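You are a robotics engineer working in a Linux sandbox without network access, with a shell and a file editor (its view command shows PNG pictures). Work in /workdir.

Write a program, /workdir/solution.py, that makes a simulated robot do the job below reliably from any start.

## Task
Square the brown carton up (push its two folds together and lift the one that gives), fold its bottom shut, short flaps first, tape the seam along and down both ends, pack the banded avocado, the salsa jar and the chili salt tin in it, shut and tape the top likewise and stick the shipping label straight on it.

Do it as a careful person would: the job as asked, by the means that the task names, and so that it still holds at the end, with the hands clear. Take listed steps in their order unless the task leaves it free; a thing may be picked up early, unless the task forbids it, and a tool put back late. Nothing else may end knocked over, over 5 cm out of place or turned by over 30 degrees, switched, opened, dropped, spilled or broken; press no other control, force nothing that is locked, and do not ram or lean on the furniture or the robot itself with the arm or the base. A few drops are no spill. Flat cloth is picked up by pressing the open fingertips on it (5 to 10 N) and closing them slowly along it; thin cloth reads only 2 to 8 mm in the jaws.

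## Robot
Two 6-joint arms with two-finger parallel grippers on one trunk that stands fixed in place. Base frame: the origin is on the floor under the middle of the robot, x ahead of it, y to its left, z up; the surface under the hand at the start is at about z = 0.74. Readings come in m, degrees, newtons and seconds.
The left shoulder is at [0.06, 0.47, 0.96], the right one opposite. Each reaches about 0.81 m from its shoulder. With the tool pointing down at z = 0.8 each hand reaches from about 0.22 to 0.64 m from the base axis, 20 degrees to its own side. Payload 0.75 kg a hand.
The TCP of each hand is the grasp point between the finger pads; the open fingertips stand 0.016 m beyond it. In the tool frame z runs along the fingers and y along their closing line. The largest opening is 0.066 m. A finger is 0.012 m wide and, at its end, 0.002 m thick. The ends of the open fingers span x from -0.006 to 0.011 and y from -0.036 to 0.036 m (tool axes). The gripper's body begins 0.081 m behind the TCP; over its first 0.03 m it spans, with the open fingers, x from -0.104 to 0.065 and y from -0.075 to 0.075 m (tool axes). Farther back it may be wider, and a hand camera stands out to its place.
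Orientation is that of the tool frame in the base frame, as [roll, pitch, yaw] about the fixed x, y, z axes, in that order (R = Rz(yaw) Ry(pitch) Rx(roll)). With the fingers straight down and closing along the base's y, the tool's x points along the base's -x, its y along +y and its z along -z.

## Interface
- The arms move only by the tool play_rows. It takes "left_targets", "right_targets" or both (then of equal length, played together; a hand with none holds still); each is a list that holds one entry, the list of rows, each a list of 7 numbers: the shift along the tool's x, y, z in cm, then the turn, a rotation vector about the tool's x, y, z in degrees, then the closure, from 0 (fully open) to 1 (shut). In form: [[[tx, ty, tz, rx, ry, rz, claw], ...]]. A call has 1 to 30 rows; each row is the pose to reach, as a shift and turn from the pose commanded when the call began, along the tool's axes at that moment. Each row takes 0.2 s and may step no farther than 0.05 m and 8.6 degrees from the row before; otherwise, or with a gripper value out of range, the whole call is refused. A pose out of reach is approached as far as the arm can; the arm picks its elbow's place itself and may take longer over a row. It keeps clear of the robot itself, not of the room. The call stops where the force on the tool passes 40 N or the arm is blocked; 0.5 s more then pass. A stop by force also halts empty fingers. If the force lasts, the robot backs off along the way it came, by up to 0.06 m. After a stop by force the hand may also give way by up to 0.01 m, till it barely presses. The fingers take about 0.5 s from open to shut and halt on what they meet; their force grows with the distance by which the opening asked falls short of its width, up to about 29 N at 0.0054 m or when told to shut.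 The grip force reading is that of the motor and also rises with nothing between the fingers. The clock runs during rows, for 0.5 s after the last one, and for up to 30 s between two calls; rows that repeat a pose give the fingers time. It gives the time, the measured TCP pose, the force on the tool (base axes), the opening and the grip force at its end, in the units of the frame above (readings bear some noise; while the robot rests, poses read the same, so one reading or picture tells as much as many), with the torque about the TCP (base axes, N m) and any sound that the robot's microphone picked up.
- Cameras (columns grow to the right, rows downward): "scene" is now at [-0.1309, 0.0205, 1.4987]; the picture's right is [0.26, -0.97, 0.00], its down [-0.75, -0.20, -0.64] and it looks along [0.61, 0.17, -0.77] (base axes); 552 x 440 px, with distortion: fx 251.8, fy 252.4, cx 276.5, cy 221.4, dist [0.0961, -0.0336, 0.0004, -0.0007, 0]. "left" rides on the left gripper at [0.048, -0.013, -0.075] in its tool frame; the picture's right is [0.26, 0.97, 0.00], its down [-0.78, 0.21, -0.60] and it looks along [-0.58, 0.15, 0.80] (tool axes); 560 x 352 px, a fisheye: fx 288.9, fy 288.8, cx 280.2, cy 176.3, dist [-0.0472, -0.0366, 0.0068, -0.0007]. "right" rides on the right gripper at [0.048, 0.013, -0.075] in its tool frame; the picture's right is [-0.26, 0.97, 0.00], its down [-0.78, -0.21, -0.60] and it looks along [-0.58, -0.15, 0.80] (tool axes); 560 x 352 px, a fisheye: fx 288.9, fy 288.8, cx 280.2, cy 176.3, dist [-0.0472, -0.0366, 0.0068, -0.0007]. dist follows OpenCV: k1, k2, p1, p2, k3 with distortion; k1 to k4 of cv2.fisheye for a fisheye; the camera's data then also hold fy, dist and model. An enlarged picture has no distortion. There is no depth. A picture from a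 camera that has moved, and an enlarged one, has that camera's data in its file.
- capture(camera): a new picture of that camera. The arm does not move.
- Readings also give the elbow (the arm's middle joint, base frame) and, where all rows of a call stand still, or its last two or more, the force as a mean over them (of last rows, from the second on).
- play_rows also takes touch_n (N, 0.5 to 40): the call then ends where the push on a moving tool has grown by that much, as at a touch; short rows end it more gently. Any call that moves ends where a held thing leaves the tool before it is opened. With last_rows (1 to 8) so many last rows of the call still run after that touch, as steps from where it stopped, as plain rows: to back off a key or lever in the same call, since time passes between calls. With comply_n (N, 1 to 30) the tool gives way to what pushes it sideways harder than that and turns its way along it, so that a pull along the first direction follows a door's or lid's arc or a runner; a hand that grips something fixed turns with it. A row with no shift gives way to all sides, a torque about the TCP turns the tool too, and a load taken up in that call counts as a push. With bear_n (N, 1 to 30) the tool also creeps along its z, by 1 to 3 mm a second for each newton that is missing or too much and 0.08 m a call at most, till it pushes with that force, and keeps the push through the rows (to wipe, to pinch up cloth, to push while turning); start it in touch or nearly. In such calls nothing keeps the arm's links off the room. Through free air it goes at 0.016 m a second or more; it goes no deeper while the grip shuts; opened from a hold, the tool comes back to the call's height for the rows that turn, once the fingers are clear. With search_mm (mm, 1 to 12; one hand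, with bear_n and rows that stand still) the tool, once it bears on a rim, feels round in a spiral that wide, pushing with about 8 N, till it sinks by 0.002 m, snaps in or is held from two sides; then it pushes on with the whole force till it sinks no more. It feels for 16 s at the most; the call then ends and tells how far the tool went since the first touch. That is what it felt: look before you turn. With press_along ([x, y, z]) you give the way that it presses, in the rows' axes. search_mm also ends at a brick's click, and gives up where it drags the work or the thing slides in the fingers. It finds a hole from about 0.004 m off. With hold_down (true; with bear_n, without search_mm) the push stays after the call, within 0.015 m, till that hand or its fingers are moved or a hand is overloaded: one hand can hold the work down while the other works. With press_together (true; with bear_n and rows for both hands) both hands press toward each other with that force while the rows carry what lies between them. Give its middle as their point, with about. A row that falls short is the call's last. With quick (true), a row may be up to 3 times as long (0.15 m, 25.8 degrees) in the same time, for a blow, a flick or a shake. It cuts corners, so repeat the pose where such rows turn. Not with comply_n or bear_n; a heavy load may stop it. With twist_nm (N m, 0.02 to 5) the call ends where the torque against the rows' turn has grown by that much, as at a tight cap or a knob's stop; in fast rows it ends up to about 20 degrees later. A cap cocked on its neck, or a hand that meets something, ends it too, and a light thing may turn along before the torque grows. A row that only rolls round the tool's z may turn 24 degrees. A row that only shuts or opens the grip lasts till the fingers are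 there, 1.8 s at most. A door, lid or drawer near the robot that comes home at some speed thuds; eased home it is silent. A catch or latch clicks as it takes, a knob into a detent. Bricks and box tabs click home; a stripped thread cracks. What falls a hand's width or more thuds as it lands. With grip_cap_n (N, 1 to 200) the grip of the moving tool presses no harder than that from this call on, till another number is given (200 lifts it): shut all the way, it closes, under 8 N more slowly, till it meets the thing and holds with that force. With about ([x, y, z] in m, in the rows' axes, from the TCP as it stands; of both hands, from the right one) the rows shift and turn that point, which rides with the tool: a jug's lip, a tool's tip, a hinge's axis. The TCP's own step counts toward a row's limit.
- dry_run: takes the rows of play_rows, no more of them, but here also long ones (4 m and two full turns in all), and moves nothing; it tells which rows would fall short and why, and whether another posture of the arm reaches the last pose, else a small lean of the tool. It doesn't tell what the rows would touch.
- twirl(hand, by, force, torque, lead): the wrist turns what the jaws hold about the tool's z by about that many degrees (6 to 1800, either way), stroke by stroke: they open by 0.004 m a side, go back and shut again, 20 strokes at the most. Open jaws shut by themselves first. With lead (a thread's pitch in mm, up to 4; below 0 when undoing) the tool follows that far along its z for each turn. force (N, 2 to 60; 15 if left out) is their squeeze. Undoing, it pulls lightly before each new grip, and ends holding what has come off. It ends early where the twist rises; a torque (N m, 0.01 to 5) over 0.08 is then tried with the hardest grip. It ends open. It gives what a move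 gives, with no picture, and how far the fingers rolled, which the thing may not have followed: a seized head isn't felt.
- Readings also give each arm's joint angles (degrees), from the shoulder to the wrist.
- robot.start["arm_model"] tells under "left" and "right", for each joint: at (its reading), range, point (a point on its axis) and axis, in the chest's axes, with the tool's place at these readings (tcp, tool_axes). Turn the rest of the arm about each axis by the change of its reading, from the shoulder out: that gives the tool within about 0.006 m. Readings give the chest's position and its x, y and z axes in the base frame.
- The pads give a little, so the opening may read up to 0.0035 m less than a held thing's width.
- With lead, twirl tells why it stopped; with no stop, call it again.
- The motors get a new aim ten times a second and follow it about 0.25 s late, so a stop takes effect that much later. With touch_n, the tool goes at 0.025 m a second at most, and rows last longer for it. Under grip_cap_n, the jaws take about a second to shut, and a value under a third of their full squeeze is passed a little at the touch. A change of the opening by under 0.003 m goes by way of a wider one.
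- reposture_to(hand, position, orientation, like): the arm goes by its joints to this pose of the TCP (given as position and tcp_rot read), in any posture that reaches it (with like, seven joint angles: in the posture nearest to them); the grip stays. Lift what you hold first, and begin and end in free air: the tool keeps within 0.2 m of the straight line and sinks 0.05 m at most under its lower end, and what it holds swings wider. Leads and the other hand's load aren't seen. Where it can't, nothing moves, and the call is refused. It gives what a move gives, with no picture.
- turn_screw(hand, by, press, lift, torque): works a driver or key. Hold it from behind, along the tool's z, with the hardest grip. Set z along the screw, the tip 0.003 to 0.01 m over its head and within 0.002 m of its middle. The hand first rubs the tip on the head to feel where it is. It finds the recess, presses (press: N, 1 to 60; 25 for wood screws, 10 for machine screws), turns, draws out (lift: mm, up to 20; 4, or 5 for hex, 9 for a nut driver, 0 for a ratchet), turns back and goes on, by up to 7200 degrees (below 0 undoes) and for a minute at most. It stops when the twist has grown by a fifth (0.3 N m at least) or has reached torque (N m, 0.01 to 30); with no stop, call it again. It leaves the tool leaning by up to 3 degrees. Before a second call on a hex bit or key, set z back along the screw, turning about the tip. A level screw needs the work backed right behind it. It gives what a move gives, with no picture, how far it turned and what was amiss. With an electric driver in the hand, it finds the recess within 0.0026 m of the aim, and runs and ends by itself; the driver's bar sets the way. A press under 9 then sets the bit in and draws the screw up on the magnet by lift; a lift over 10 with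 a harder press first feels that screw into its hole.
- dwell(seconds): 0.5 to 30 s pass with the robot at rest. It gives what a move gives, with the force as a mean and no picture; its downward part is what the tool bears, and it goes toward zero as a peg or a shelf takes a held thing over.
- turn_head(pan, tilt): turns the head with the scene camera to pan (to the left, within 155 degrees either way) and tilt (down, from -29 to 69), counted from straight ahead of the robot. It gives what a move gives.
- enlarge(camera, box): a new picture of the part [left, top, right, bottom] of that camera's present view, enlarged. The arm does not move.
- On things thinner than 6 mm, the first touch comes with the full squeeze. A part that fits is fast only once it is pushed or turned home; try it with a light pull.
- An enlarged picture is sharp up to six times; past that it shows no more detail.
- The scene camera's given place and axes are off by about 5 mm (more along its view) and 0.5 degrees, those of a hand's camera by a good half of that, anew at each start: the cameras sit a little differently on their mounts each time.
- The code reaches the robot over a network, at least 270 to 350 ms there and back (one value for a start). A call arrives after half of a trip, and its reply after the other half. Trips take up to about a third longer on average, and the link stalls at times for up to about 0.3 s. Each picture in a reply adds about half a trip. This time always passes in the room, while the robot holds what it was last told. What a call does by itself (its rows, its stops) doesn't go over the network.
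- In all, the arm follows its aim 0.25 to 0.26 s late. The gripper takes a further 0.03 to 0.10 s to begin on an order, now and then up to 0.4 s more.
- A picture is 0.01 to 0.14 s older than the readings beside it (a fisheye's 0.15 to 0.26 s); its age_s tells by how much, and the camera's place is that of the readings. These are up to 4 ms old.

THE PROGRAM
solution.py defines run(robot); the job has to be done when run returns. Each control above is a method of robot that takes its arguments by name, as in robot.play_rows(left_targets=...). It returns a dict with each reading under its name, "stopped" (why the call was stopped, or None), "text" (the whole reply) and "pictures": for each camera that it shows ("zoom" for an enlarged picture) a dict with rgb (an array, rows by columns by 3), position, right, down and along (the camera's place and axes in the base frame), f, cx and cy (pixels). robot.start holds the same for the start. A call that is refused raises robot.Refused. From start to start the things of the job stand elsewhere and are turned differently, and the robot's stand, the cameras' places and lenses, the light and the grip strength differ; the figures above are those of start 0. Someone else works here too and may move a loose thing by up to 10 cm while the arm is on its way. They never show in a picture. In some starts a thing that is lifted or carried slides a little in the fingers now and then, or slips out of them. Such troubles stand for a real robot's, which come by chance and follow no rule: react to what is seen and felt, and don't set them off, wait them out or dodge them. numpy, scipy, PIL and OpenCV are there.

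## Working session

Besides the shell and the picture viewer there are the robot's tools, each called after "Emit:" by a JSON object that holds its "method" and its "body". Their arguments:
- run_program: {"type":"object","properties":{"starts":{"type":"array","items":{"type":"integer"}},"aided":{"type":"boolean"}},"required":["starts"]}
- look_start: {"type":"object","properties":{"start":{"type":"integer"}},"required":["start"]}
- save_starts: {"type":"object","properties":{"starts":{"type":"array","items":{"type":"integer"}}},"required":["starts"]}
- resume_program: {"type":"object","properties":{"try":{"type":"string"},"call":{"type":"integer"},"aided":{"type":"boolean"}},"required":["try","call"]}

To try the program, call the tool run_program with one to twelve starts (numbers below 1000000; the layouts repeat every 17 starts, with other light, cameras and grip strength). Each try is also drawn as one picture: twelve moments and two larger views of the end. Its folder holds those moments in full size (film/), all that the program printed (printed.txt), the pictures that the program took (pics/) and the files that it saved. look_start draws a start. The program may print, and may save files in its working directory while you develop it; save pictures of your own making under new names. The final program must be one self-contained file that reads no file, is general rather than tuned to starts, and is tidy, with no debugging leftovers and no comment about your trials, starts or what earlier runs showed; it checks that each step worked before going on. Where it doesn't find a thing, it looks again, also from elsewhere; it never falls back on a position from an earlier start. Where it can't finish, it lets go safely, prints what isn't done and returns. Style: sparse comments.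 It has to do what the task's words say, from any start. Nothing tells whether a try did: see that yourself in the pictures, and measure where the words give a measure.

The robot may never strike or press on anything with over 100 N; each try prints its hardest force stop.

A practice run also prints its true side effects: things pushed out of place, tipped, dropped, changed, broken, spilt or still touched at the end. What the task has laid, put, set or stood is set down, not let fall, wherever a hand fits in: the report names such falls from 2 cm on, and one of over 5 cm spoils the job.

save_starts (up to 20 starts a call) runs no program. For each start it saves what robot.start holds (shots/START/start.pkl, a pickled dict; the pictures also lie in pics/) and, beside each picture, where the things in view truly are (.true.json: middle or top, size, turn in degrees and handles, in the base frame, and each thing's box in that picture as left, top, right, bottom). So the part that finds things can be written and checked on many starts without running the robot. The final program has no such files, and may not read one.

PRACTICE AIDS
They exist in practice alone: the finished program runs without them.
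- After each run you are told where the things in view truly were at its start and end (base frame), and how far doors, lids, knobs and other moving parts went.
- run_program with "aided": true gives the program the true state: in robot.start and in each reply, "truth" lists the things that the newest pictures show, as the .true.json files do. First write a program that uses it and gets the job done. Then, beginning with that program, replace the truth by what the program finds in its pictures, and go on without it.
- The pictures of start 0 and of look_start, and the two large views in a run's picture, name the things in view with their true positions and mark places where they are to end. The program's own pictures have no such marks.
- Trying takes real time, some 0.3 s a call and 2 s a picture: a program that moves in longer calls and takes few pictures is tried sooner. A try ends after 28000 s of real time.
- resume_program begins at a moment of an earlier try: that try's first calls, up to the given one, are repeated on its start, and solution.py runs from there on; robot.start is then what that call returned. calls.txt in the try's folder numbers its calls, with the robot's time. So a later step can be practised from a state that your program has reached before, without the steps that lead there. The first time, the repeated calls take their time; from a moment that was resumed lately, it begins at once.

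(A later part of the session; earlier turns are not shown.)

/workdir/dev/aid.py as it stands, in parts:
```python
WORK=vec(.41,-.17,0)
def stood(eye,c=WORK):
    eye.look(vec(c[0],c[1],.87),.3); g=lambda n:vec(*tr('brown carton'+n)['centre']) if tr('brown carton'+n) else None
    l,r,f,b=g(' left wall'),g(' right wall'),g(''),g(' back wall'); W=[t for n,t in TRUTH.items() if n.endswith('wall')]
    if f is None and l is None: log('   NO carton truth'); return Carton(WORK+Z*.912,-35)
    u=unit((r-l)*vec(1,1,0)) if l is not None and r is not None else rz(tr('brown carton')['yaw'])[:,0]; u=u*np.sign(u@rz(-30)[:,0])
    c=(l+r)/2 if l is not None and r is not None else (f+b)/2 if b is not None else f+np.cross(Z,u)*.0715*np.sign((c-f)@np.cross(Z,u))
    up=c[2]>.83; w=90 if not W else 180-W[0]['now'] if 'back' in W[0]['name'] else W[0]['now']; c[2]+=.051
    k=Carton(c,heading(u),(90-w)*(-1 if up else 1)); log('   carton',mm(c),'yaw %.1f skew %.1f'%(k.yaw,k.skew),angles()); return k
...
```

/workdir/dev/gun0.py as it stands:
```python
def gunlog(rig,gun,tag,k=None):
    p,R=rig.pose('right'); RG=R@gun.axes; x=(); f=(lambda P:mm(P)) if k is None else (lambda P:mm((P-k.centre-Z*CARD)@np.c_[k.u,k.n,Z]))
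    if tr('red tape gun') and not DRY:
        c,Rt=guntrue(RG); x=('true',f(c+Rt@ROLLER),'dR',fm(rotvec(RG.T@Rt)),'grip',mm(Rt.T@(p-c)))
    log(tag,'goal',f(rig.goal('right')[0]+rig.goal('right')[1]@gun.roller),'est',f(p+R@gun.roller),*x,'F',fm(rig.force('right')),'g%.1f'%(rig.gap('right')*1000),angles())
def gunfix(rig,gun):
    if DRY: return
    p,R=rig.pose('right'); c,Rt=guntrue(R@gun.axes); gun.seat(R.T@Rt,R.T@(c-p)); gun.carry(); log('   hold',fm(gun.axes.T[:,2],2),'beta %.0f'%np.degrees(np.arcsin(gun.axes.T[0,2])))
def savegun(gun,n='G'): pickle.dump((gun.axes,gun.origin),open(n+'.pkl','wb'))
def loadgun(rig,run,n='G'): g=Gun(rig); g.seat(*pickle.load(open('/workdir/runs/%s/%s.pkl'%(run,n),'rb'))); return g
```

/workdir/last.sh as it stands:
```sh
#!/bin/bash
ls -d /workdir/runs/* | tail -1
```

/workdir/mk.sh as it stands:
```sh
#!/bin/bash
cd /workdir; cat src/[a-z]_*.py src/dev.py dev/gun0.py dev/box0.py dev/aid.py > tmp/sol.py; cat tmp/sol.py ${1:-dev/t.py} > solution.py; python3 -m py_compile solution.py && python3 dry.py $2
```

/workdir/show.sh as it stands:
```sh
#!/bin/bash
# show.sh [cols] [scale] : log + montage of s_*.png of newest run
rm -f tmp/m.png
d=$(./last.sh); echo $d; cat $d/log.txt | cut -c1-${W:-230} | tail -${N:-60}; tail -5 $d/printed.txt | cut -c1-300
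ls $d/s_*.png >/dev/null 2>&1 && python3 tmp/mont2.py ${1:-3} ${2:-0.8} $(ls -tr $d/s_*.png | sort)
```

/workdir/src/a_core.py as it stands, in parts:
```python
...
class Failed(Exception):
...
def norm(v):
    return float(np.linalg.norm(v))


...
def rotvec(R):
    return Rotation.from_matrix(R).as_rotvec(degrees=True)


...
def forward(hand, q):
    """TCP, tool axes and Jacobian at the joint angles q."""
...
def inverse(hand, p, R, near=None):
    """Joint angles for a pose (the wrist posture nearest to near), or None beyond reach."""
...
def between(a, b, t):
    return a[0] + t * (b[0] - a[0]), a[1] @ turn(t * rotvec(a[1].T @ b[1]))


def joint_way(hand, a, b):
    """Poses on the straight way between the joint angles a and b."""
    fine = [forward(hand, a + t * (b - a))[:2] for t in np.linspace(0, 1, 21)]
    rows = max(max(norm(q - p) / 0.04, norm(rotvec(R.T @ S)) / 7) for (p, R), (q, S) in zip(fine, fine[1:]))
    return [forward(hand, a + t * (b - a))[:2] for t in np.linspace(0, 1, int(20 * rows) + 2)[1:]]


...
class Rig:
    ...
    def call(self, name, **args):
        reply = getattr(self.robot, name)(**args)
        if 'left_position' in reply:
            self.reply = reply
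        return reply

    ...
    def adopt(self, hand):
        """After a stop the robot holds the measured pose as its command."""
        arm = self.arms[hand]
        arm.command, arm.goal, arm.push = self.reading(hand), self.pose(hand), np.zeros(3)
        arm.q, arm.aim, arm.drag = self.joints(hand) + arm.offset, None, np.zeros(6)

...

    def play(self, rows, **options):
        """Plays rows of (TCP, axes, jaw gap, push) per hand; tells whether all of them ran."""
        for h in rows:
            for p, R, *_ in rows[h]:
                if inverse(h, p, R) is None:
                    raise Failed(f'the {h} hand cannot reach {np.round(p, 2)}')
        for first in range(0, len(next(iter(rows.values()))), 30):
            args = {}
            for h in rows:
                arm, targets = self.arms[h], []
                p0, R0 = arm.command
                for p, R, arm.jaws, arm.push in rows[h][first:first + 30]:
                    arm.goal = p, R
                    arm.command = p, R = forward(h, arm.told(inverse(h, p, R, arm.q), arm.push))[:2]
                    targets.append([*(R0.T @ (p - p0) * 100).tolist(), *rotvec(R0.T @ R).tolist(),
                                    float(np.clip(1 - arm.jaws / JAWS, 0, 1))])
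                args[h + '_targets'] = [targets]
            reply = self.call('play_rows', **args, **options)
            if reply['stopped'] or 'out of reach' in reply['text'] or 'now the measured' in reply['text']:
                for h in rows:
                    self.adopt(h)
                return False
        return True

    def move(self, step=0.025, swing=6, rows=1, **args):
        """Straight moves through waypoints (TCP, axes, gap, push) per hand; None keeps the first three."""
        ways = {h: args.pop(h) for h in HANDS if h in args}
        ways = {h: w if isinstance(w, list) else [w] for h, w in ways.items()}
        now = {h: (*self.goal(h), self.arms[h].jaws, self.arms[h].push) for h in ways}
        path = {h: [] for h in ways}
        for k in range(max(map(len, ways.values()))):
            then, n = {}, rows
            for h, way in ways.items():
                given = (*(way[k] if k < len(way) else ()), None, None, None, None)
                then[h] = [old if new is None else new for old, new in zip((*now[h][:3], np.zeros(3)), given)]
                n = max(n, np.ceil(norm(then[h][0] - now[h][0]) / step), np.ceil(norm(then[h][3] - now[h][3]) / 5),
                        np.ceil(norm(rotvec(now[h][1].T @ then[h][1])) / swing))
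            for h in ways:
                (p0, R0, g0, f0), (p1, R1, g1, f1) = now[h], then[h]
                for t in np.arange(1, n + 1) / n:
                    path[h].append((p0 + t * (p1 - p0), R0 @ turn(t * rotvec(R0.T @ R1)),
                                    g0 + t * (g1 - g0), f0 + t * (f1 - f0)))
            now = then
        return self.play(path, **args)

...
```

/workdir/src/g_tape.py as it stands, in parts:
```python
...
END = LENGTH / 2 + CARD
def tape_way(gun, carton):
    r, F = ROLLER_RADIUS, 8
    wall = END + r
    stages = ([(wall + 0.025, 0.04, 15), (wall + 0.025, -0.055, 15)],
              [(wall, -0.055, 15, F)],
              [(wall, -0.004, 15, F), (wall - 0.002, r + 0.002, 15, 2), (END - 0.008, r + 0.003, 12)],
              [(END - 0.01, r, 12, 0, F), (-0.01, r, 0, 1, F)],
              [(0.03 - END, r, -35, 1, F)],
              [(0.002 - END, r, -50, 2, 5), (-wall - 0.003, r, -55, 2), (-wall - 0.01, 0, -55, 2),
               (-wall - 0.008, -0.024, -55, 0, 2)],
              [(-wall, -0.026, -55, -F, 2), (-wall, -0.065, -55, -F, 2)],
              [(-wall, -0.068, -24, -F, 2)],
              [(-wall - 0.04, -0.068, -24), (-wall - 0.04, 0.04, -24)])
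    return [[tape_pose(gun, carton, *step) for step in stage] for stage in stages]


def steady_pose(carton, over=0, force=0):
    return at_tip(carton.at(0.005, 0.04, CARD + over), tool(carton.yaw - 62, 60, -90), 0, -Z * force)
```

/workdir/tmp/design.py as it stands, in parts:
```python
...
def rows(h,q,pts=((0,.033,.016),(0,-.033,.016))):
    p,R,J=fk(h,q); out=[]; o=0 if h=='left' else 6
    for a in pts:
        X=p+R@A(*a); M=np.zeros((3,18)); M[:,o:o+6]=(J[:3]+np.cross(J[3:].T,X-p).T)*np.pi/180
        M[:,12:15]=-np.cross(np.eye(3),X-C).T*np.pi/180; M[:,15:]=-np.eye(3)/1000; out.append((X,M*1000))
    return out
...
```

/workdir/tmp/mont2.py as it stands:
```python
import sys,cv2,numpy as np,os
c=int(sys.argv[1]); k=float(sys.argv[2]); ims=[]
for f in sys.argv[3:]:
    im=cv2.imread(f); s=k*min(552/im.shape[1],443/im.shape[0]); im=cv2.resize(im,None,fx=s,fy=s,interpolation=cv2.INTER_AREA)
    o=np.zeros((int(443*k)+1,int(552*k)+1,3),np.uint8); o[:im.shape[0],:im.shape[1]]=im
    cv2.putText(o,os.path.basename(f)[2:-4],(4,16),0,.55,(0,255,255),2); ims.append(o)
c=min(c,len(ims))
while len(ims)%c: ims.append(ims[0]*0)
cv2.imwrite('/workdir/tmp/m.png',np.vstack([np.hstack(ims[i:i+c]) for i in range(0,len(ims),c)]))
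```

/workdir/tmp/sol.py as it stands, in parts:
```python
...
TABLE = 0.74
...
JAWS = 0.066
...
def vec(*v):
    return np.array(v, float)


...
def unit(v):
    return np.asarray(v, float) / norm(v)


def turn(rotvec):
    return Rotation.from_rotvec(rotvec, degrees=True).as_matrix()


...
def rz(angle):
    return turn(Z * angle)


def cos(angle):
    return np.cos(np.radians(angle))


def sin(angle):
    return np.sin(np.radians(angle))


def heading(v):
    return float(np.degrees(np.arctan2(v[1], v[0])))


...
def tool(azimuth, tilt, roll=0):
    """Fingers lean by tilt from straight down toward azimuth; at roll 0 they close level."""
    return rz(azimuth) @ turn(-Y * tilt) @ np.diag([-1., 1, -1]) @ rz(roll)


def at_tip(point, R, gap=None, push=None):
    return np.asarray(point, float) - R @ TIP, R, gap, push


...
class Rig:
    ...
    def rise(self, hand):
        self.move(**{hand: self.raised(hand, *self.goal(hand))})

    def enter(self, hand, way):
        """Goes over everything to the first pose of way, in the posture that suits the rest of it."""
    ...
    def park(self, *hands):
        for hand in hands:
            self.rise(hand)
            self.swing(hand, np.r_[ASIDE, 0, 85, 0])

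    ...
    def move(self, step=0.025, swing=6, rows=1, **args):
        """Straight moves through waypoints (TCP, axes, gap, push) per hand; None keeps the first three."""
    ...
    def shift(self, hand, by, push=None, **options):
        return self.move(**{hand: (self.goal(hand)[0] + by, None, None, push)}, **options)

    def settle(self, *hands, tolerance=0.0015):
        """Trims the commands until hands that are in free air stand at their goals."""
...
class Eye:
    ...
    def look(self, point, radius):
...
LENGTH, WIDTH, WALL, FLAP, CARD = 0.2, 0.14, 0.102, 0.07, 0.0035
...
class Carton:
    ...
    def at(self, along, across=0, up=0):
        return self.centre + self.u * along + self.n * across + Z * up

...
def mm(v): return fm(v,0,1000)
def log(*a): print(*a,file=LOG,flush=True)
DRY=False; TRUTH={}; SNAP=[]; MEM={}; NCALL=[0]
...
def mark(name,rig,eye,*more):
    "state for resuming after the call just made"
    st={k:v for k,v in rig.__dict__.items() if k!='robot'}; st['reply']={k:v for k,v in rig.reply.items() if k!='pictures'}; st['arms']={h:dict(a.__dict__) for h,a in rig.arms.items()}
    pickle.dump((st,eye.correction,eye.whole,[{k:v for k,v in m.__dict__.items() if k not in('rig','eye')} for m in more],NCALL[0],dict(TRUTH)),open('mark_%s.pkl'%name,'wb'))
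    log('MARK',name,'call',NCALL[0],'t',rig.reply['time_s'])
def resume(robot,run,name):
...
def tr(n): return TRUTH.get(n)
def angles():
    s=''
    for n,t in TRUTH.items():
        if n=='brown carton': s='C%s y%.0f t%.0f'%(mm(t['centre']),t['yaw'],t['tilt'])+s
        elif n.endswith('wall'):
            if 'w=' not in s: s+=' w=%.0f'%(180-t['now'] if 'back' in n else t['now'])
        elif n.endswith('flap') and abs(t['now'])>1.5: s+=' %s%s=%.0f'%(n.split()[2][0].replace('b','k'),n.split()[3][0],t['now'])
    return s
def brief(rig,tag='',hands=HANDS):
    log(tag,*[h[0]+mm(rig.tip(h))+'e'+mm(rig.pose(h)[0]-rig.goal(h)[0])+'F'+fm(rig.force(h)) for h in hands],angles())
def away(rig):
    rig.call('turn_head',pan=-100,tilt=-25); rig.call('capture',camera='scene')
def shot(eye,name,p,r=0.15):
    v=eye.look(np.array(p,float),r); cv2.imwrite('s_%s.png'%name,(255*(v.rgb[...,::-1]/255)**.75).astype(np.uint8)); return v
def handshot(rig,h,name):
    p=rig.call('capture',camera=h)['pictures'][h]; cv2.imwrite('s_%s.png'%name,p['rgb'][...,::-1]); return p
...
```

View /workdir/tmp/m.png

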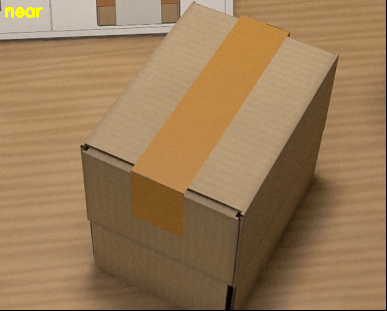

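```bash
cd /workdir
python3 - <<'E'
s=open('src/g_tape.py').read()
a=s.index("              [(0.03 - END"); b=s.index("    return [[tape_pose")
s=s[:a]+'''              [(0.03 - END, r, -35, 0, F)],
              [(0.012 - END, r, -55, 0, F), (-END, r, -60, 0, 4), (-wall, 0.008, -66, 0, 1),
               (-wall - 0.003, -0.009, -66, 0, 1)],
              [(-wall, -0.007, -66, -F, 1), (-wall, -0.056, -66, -F, 1)],
              [(-wall, -0.06, -38, -F, 1)],
              [(-wall - 0.035, -0.06, -38), (-wall - 0.035, 0.04, -30)])
'''+s[b:]
open('src/g_tape.py','w').write(s)
E
cat > src/h_flip.py <<'E'


# ---------------------------------------------------------------- turning the carton

HALF_WIDTH, HALF_DEPTH = WIDTH / 2 + CARD, WALL / 2


def resting_height(angle, foot=HALF_DEPTH + FLAP):
    """Height of the walls' middle when the carton leans by angle from standing on an end that is foot below."""
    return TABLE + foot * cos(angle) + HALF_WIDTH * sin(angle)


def carried(grasp, frames):
    """The hand's poses while the thing that it holds goes through the frames (origin, axes)."""
    (p, R), (c0, M0) = grasp[:2], frames[0]
    return [(c + M @ M0.T @ (p - c0), M @ M0.T @ R) for c, M in frames]


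def pinch(rig, hand):
    rig.move(**{hand: (None, None, 0)}, rows=5)
    rig.move(**{hand: ()}, rows=2)
    return rig.gap(hand)


def lay_way(carton, place):
    start = carton.at(0, 0, -HALF_DEPTH)
    grasp = at_tip(carton.at(END - 0.025, -WIDTH / 2 - 0.0015) * vec(1, 1, 0) + Z * (TABLE + 0.022),
                   tool(carton.yaw + 180, 57))
    frames = [(start, rz(carton.yaw))]
    for angle, part in ((4, 0), (12, 0.3), (25, 0.6), (45, 0.85), (60, 1), (75, 1), (90, 1)):
        c = (start + (place - start) * part) * vec(1, 1, 0) + Z * (resting_height(angle) + 0.012)
        frames.append((c, rz(carton.yaw + (-90 - carton.yaw) * part) @ turn(-X * angle)))
    return carried(grasp, frames)


def lay_on_side(rig, carton, place):
    """Takes the upturned carton by the end of a long flap on which it stands, and lays it down, mouth to the robot."""
    way = lay_way(carton, place)
    p, R = way[0]
    rig.enter('left', [steady_pose(carton, 0.02)])
    rig.move(left=steady_pose(carton, 0, 12), step=0.006)
    rig.enter('right', [(p + carton.u * 0.045, R, 0.024)] + way)
    rig.settle('right')
    rig.move(right=(p, R, None, -carton.u * 3), step=0.006)
    gap = pinch(rig, 'right')
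    rig.park('left')
    return way, gap


def stand_way(centre, yaw, place, foot):
    """For the carton on its side: takes the upper flap that points to the robot and swings it upright."""
    u, v = rz(yaw)[:, 0], rz(yaw)[:, 1]
    hinge, way = centre - v * HALF_DEPTH + Z * (HALF_WIDTH - 0.002), []
    for angle in range(0, 91, 15):
        part, swing = min(1, angle / 30), rz((WORK_YAW - yaw) * max(0, angle - 30) / 60)
        c = (centre + (place - centre) * part) * vec(1, 1, 0) + Z * (resting_height(90 - angle, foot) + 0.02 * part)
        R = tool(yaw + 90, 66 * (1 - angle / 90), -90)
        way.append(at_tip(c + swing @ (turn(-u * angle) @ (hinge - centre) - R[:, 2] * 0.025), swing @ R)[:2])
    return way


WORK_YAW = -30


def stand_up(rig, centre, yaw, place, foot):
    way = stand_way(centre, yaw, place, foot)
    p, R = way[0]
    rig.enter('right', [(p - rz(yaw)[:, 1] * 0.065 - Z * 0.004, R, JAWS)] + way)
    rig.move(right=(p - Z * 0.004,))
    rig.move(right=(p, R, 0), rows=5)
    rig.move(right=(), rows=2)
    rig.move(right=way[1:])
    rig.shift('right', -Z * 0.017, step=0.004)
    rig.move(right=(None, None, 0.03), rows=4)
    rig.shift('right', Z * 0.06)
E
cat >> dev/aid.py <<'E'
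def lying(eye,c=WORK):
    eye.look(vec(c[0],c[1],.8),.3); g=lambda n:vec(*tr('brown carton'+n)['centre']) if tr('brown carton'+n) else None
    l,r=g(' left wall'),g(' right wall')
    if DRY or l is None or r is None: log('   NO lying truth',angles()); return vec(c[0],c[1],TABLE+HALF_WIDTH),-90
    u=unit((r-l)*vec(1,1,0)); u*=np.sign(-u[1]); log('   lying',mm((l+r)/2),heading(u),angles()); return (l+r)/2,heading(u)
E
cat > dev/t.py <<'E'
def run(robot):
    rig,eye,_=resume(robot,'059_start0','taped'); k=stood(eye); place=vec(.41,-.19,0)
    way,gap=lay_on_side(rig,k,place); shot(eye,'0',k.at(0,0,-.09),.17); brief(rig,gap,['right']); handshot(rig,'right','0h')
    for i in(2,4,6):
        rig.move(right=way[i-1:i+1],step=.015,swing=4); shot(eye,'%d'%i,place+Z*.84,.2); brief(rig,i,['right'])
    rig.move(right=way[7],step=.015,swing=4); rig.shift('right',-Z*.012,step=.004); shot(eye,'7',place+Z*.84,.2); brief(rig,'dn',['right'])
    rig.move(right=(None,None,.02),rows=4); rig.shift('right',-Y*.05,step=.01); rig.ceiling=.9; rig.rise('right')
    c,yaw=lying(eye,place); mark('side',rig,eye)
    stand_up(rig,c,yaw,WORK,HALF_DEPTH+CARD); rig.ceiling=.93; rig.park('right'); shot(eye,'8',WORK+Z*.84,.2); stood(eye); mark('upright',rig,eye)
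    away(rig)
E
./mk.sh dev/t.py v | cut -c1-150
```

```text
   carton (403,-152,912) yaw -38.2 skew -0.5 C(358,-208,861) y-38 t90 fb=90 rb=90 w=90 lb=90 kb=90
    enter left margin 14 stretch 0.585 q (45,52,36,54,61,20)
 !! enter right margin 7 stretch 0.547 q (8,42,57,44,119,-126)
 !!     0.558 (8,42,57,44,119,-126)
 !!     0.547 (8,62,62,38,100,-142)
 !!     0.517 (12,56,74,40,93,-144)
 !!     0.516 (12,54,75,38,96,-140)
 !!     0.450 (8,42,95,43,87,-133)
 !!     0.388 (5,32,112,49,83,-120)
 !!     0.350 (4,26,121,55,86,-101)
 !!     0.334 (4,25,124,60,89,-88)
 !!     0.355 (4,30,120,61,97,-76)
 !!     0.378 (3,38,114,63,104,-65)
 !! STEP left 278 [-0.3122 -4.3264 -2.6281  1.9409 -1.1697  1.5189  1.    ]
 0.0 r(420,-257,762)e(0,0,0)F(1,0,-5) C(358,-208,861) y-38 t90 fb=90 rb=90 w=90 lb=90 kb=90
 2 r(379,-280,804)e(0,0,0)F(1,0,-5) C(358,-208,861) y-38 t90 fb=90 rb=90 w=90 lb=90 kb=90
 4 r(300,-278,870)e(0,-0,-0)F(1,0,-5) C(358,-208,861) y-38 t90 fb=90 rb=90 w=90 lb=90 kb=90
 6 r(296,-269,898)e(-0,-0,0)F(1,0,-5) C(358,-208,861) y-38 t90 fb=90 rb=90 w=90 lb=90 kb=90
 dn r(311,-268,885)e(-0,0,0)F(1,0,-5) C(358,-208,861) y-38 t90 fb=90 rb=90 w=90 lb=90 kb=90
    NO lying truth C(358,-208,861) y-38 t90 fb=90 rb=90 w=90 lb=90 kb=90
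 MARK side call 294 t 502.1
    enter right margin 32 stretch 0.548 q (87,4,133,-75,71,44)
    carton (403,-152,912) yaw -38.2 skew -0.5 C(358,-208,861) y-38 t90 fb=90 rb=90 w=90 lb=90 kb=90
 MARK upright call 310 t 502.1
 calls 312
```

```bash
cd /workdir; sed -i 's|norm(q - p) / 0.04, norm(rotvec(R.T @ S)) / 7)|norm(q - p) / 0.034, norm(rotvec(R.T @ S)) / 6.5)|' src/a_core.py; ./mk.sh dev/t.py | grep -v '!!     '
```

```text
!! enter right margin 7 stretch 0.547 q (8,42,57,44,119,-126)
 !! STEP left 278 [-0.3122 -4.3264 -2.6281  1.9409 -1.1697  1.5189  1.    ]
 calls 313
```

Emit:
{"method": "resume_program", "body": {"try": "059_start0", "call": 266, "aided": true}}

```text
start 0: the program crashed; ended at 530 s after 12 calls; force stops 0; side effects: gk carton back bottom is still touched; gk carton front top is still touched; gk carton right top is still touched; picture: runs/060_start0/film.png
truly, at the start (base frame, m): brown carton middle [0.363, -0.065, 0.742], turned -89.0 degrees; banded avocado middle [0.316, 0.183, 0.772], turned -86.0 degrees; brown carton inside top [0.318, -0.066, 0.813], turned -89.0 degrees; salsa jar middle [0.383, 0.24, 0.778], turned -86.0 degrees; chili salt tin middle [0.388, 0.15, 0.761], turned -86.0 degrees; shipping label middle [0.534, 0.18, 0.815], turned -113.0 degrees; brown carton left wall middle [0.362, -0.035, 0.748], turned to 2.0 degrees (shut 90.0, open 0.0); brown carton left bottom flap middle [0.279, -0.037, 0.748], turned to 0.0 degrees (shut 90.0, open 0.0); brown carton front bottom flap middle [0.276, -0.067, 0.742], turned to 0.0 degrees (shut 90.0, open 0.0); brown carton left top flap middle [0.444, -0.033, 0.748], turned to 0.0 degrees (shut 90.0, open 0.0); brown carton front top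 flap middle [0.449, -0.063, 0.742], turned to 0.0 degrees (shut 90.0, open 0.0); brown carton back wall middle [0.366, -0.205, 0.751], turned to 178.0 degrees (shut 90.0, open 0.0); brown carton back bottom flap middle [0.279, -0.207, 0.751], turned to 0.0 degrees (shut 90.0, open 0.0); brown carton back top flap middle [0.452, -0.203, 0.751], turned to 0.0 degrees (shut 90.0, open 0.0); goods tray middle [0.352, 0.193, 0.746], turned -86.0 degrees; label feeder middle [0.558, 0.17, 0.777], turned -113.0 degrees
truly, at the end (base frame, m): brown carton middle [0.356, -0.211, 0.862], turned -38.0 degrees; banded avocado middle [0.316, 0.183, 0.772], turned -86.0 degrees; brown carton inside top [0.4, -0.154, 0.906], turned -38.0 degrees; salsa jar middle [0.383, 0.24, 0.778], turned -86.0 degrees; chili salt tin middle [0.388, 0.15, 0.761], turned -86.0 degrees; shipping label middle [0.534, 0.18, 0.815], turned -113.0 degrees; brown carton back bottom flap middle [0.424, -0.126, 0.912], turned to 90.3 degrees (shut 90.0, open 0.0); brown carton back wall middle [0.446, -0.099, 0.861], turned to 90.5 degrees (shut 90.0, open 0.0); brown carton right top flap middle [0.468, -0.208, 0.783], turned to 27.6 degrees (shut 90.0, open 0.0); brown carton left bottom flap middle [0.349, -0.114, 0.908], turned to 90.0 degrees (shut 90.0, open 0.0); brown carton right bottom flap middle [0.453, -0.195, 0.908], turned to 90.0 degrees (shut 90.0, open 0.0); brown carton front top flap middle [0.356, -0.21, 0.775], turned to 0.3 degrees (shut 90.0, open 0.0); brown carton front bottom flap middle [0.378, -0.183, 0.912], turned to 90.1 degrees (shut 90.0, open 0.0); brown carton right wall middle [0.481, -0.218, 0.861], turned to 89.5 degrees (shut 90.0, open 0.0); brown carton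 left wall middle [0.321, -0.091, 0.861], turned to 89.5 degrees (shut 90.0, open 0.0); brown carton back top flap middle [0.446, -0.098, 0.775], turned to -1.6 degrees (shut 90.0, open 0.0)
truly, parts that move: brown carton left wall turns from 90 (shut) to 0 (open) degrees: 2 at the start, 2 to 89.6 on the way, 89.5 at the end; brown carton left bottom flap turns from 90 (shut) to 0 (open) degrees: 0 at the start, 0 to 90 on the way, 90 at the end; brown carton front bottom flap turns from 90 (shut) to 0 (open) degrees: 0 at the start, 0 to 90.3 on the way, 90.1 at the end; brown carton left top flap turns from 90 (shut) to 0 (open) degrees: 0 at the start, 0 to 0 on the way, 0 at the end; brown carton front top flap turns from 90 (shut) to 0 (open) degrees: 0 at the start, 0 to 2.8 on the way, 0.3 at the end; brown carton back wall turns from 90 (shut) to 0 (open) degrees: 178 at the start, 90.4 to 178 on the way, 90.5 at the end; brown carton back bottom flap turns from 90 (shut) to 0 (open) degrees: 0 at the start, 0 to 90.4 on the way, 90.3 at the end; brown carton back top flap turns from 90 (shut) to 0 (open) degrees: 0 at the start, -1.6 to 1 on the way, -1.6 at the end
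Traceback (most recent call last):
  File "solution.py", line 948, in run
    way,gap=lay_on_side(rig,k,place); shot(eye,'0',k.at(0,0,-.09),.17); brief(rig,gap,['right']); handshot(rig,'right','0h')
            ~~~~~~~~~~~^^^^^^^^^^^^^
  File "solution.py", line 798, in lay_on_side
    rig.park('left')
    ~~~~~~~~^^^^^^^^
  File "solution.py", line 327, in park
    self.rise(hand)
    ~~~~~~~~~^^^^^^
  File "solution.py", line 314, in rise
    self.move(**{hand: self.raised(hand, *self.goal(hand))})
    ~~~~~~~~~^^^^^^^^^^^^^^^^^^^^^^^^^^^^^^^^^^^^^^^^^^^^^^^
  File "solution.py", line 373, in move
    return self.play(path, **args)
           ~~~~~~~~~^^^^^^^^^^^^^^
  File "solution.py", line 347, in play
    reply = self.call('play_rows', **args, **options)
  File "solution.py", line 839, in call
    r=_call(self,name,**args); NCALL[0]+=1
  File "solution.py", line 231, in call
    reply = getattr(self.robot, name)(**args)
Refused: row 1 steps farther than a row can; nothing moved
```

```bash
cd /workdir; W=165 ./show.sh 4 0.7
```

```text
/workdir/runs/060_start0
   carton (403,-152,912) yaw -38.2 skew -0.5 C(358,-208,861) y-38 t90 fb=90 rb=90 w=90 lb=90 kb=90
           ~~~~~~~~~~~~^^
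Refused: row 1 steps farther than a row can; nothing moved
```

View /workdir/tmp/m.png

```text
The path /workdir/tmp/m.png does not exist. Please provide a valid path.
```

```bash
cd /workdir; python3 - <<'E'
s=open('src/a_core.py').read()
a=s.index('    def play'); b=s.index('    def move')
s=s[:a]+'''    def commands(self, rows):
        """What the arms are told for rows, split up where a step would be too long."""
        told = {h: [] for h in rows}
        for row in zip(*rows.values()):
            before = {h: self.arms[h].command for h in rows}
            for h, (p, R, jaws, push) in zip(rows, row):
                arm = self.arms[h]
                arm.goal, arm.jaws, arm.push = (p, R), jaws, push
                arm.command = forward(h, arm.told(inverse(h, p, R, arm.q), push))[:2]
            n = 1 + int(max(max(norm(self.arms[h].command[0] - p) / 0.048, norm(rotvec(R.T @ self.arms[h].command[1])) / 8.3)
                            for h, (p, R) in before.items()))
            for h, arm in ((h, self.arms[h]) for h in rows):
                told[h] += [(*between(before[h], arm.command, k / n), arm.jaws) for k in range(1, n + 1)]
        return told

    def play(self, rows, **options):
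        """Plays rows of (TCP, axes, jaw gap, push) per hand; tells whether all of them ran."""
        for h in rows:
            for p, R, *_ in rows[h]:
                if inverse(h, p, R) is None:
                    raise Failed(f'the {h} hand cannot reach {np.round(p, 2)}')
        start = {h: self.arms[h].command for h in rows}
        told = self.commands(rows)
        for first in range(0, len(next(iter(told.values()))), 30):
            args = {}
            for h in rows:
                p0, R0 = told[h][first - 1][:2] if first else start[h]
                args[h + '_targets'] = [[[*(R0.T @ (p - p0) * 100).tolist(), *rotvec(R0.T @ R).tolist(),
                                          float(np.clip(1 - jaws / JAWS, 0, 1))]
                                         for p, R, jaws in told[h][first:first + 30]]]
            reply = self.call('play_rows', **args, **options)
            if reply['stopped'] or 'out of reach' in reply['text'] or 'now the measured' in reply['text']:
                for h in rows:
                    self.adopt(h)
                return False
        return True

'''+s[b:]
open('src/a_core.py','w').write(s)
E
./mk.sh dev/t.py | grep -v '!!     '
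```

```text
!! enter right margin 7 stretch 0.547 q (8,42,57,44,119,-126)
 calls 313
```

Emit:
{"method": "resume_program", "body": {"try": "059_start0", "call": 266, "aided": true}}

```text
start 0: the program ran to its end; ended at 603 s after 47 calls; force stops 0; side effects: none; picture: runs/061_start0/film.png
truly, at the start (base frame, m): brown carton middle [0.363, -0.065, 0.742], turned -89.0 degrees; banded avocado middle [0.316, 0.183, 0.772], turned -86.0 degrees; brown carton inside top [0.318, -0.066, 0.813], turned -89.0 degrees; salsa jar middle [0.383, 0.24, 0.778], turned -86.0 degrees; chili salt tin middle [0.388, 0.15, 0.761], turned -86.0 degrees; shipping label middle [0.534, 0.18, 0.815], turned -113.0 degrees; brown carton left wall middle [0.362, -0.035, 0.748], turned to 2.0 degrees (shut 90.0, open 0.0); brown carton left bottom flap middle [0.279, -0.037, 0.748], turned to 0.0 degrees (shut 90.0, open 0.0); brown carton front bottom flap middle [0.276, -0.067, 0.742], turned to 0.0 degrees (shut 90.0, open 0.0); brown carton left top flap middle [0.444, -0.033, 0.748], turned to 0.0 degrees (shut 90.0, open 0.0); brown carton front top flap middle [0.449, -0.063, 0.742], turned to 0.0 degrees (shut 90.0, open 0.0); brown carton back wall middle [0.366, -0.205, 0.751], turned to 178.0 degrees (shut 90.0, open 0.0); brown carton back bottom flap middle [0.279, -0.207, 0.751], turned to 0.0 degrees (shut 90.0, open 0.0); brown carton back top flap middle [0.452, -0.203, 0.751], turned to 0.0 degrees (shut 90.0, open 0.0); goods tray middle [0.352, 0.193, 0.746], turned -86.0 degrees; label feeder middle [0.558, 0.17, 0.777], turned -113.0 degrees
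truly, at the end (base frame, m): brown carton middle [0.444, -0.108, 0.792], turned -29.0 degrees; banded avocado middle [0.316, 0.183, 0.772], turned -86.0 degrees; salsa jar middle [0.383, 0.24, 0.778], turned -86.0 degrees; chili salt tin middle [0.388, 0.15, 0.761], turned -86.0 degrees; shipping label middle [0.534, 0.18, 0.815], turned -113.0 degrees; brown carton back top flap middle [0.375, -0.233, 0.879], turned to 1.0 degrees (shut 90.0, open 0.0); red tape gun middle [0.463, -0.437, 0.769], turned -10.0 degrees; brown carton back wall middle [0.375, -0.234, 0.792], turned to 90.5 degrees (shut 90.0, open 0.0); brown carton right top flap middle [0.494, -0.218, 0.874], turned to 8.9 degrees (shut 90.0, open 0.0); brown carton left top flap middle [0.321, -0.121, 0.875], turned to 0.0 degrees (shut 90.0, open 0.0); brown carton right wall middle [0.498, -0.221, 0.792], turned to 89.5 degrees (shut 90.0, open 0.0); goods tray middle [0.352, 0.193, 0.746], turned -86.0 degrees; brown carton back bottom flap middle [0.392, -0.202, 0.742], turned to 90.0 degrees (shut 90.0, open 0.0); brown carton front top flap middle [0.445, -0.107, 0.879], turned to -2.3 degrees (shut 90.0, open 0.0)
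truly, parts that move: brown carton left wall turns from 90 (shut) to 0 (open) degrees: 2 at the start, 2 to 89.5 on the way, 89.5 at the end; brown carton left bottom flap turns from 90 (shut) to 0 (open) degrees: 0 at the start, 0 to 90 on the way, 89.7 at the end; brown carton front bottom flap turns from 90 (shut) to 0 (open) degrees: 0 at the start, 0 to 90.2 on the way, 90 at the end; brown carton left top flap turns from 90 (shut) to 0 (open) degrees: 0 at the start, 0 to 0 on the way, 0 at the end; brown carton front top flap turns from 90 (shut) to 0 (open) degrees: 0 at the start, -16.5 to 2.1 on the way, -2.3 at the end; brown carton back wall turns from 90 (shut) to 0 (open) degrees: 178 at the start, 90.5 to 178 on the way, 90.5 at the end; brown carton back bottom flap turns from 90 (shut) to 0 (open) degrees: 0 at the start, 0 to 90.3 on the way, 90 at the end; brown carton back top flap turns from 90 (shut) to 0 (open) degrees: 0 at the start, -1 to 2.8 on the way, 1 at the end
```

```bash
cd /workdir; W=165 ./show.sh 4 0.7
```

```text
/workdir/runs/061_start0
   carton (403,-152,912) yaw -38.2 skew -0.5 C(358,-208,861) y-38 t90 fb=90 rb=90 w=90 lb=90 kb=90
0.0024 r(421,-258,760)e(1,-1,-1)F(4,0,-0) C(356,-210,863) y-38 t90 rt=27 w=90 rb=90 fb=90 kb=90
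2 r(377,-280,800)e(-1,-0,-4)F(10,1,-7) C(346,-204,900) y-53 t103 rt=27 w=90 fb=90 kb=90 lb=90
4 r(298,-277,870)e(-2,1,-0)F(7,1,-8) C(359,-189,941) y-82 t136 rt=27 w=90 fb=90 kb=90 lb=90
6 r(295,-268,896)e(-1,1,-2)F(-6,-1,2) C(393,-188,920) y-90 t165 rt=27 w=90 fb=90 kb=90 lb=90
dn r(311,-268,887)e(-0,0,2)F(-8,-1,12) C(411,-189,885) y-90 t180 rt=27 w=90 fb=90 kb=90 lb=90
   lying (427,-171,813) -90.56170533256655 C(427,-171,885) y-91 t180 rt=9 w=90 fb=90 kb=90 lb=90
MARK side call 294 t 557.1
   carton (410,-171,843) yaw -29.0 skew 0.5 C(444,-108,792) y-29 t90 w=90 rt=9 kb=90 ft=-2
MARK upright call 311 t 598.7
```

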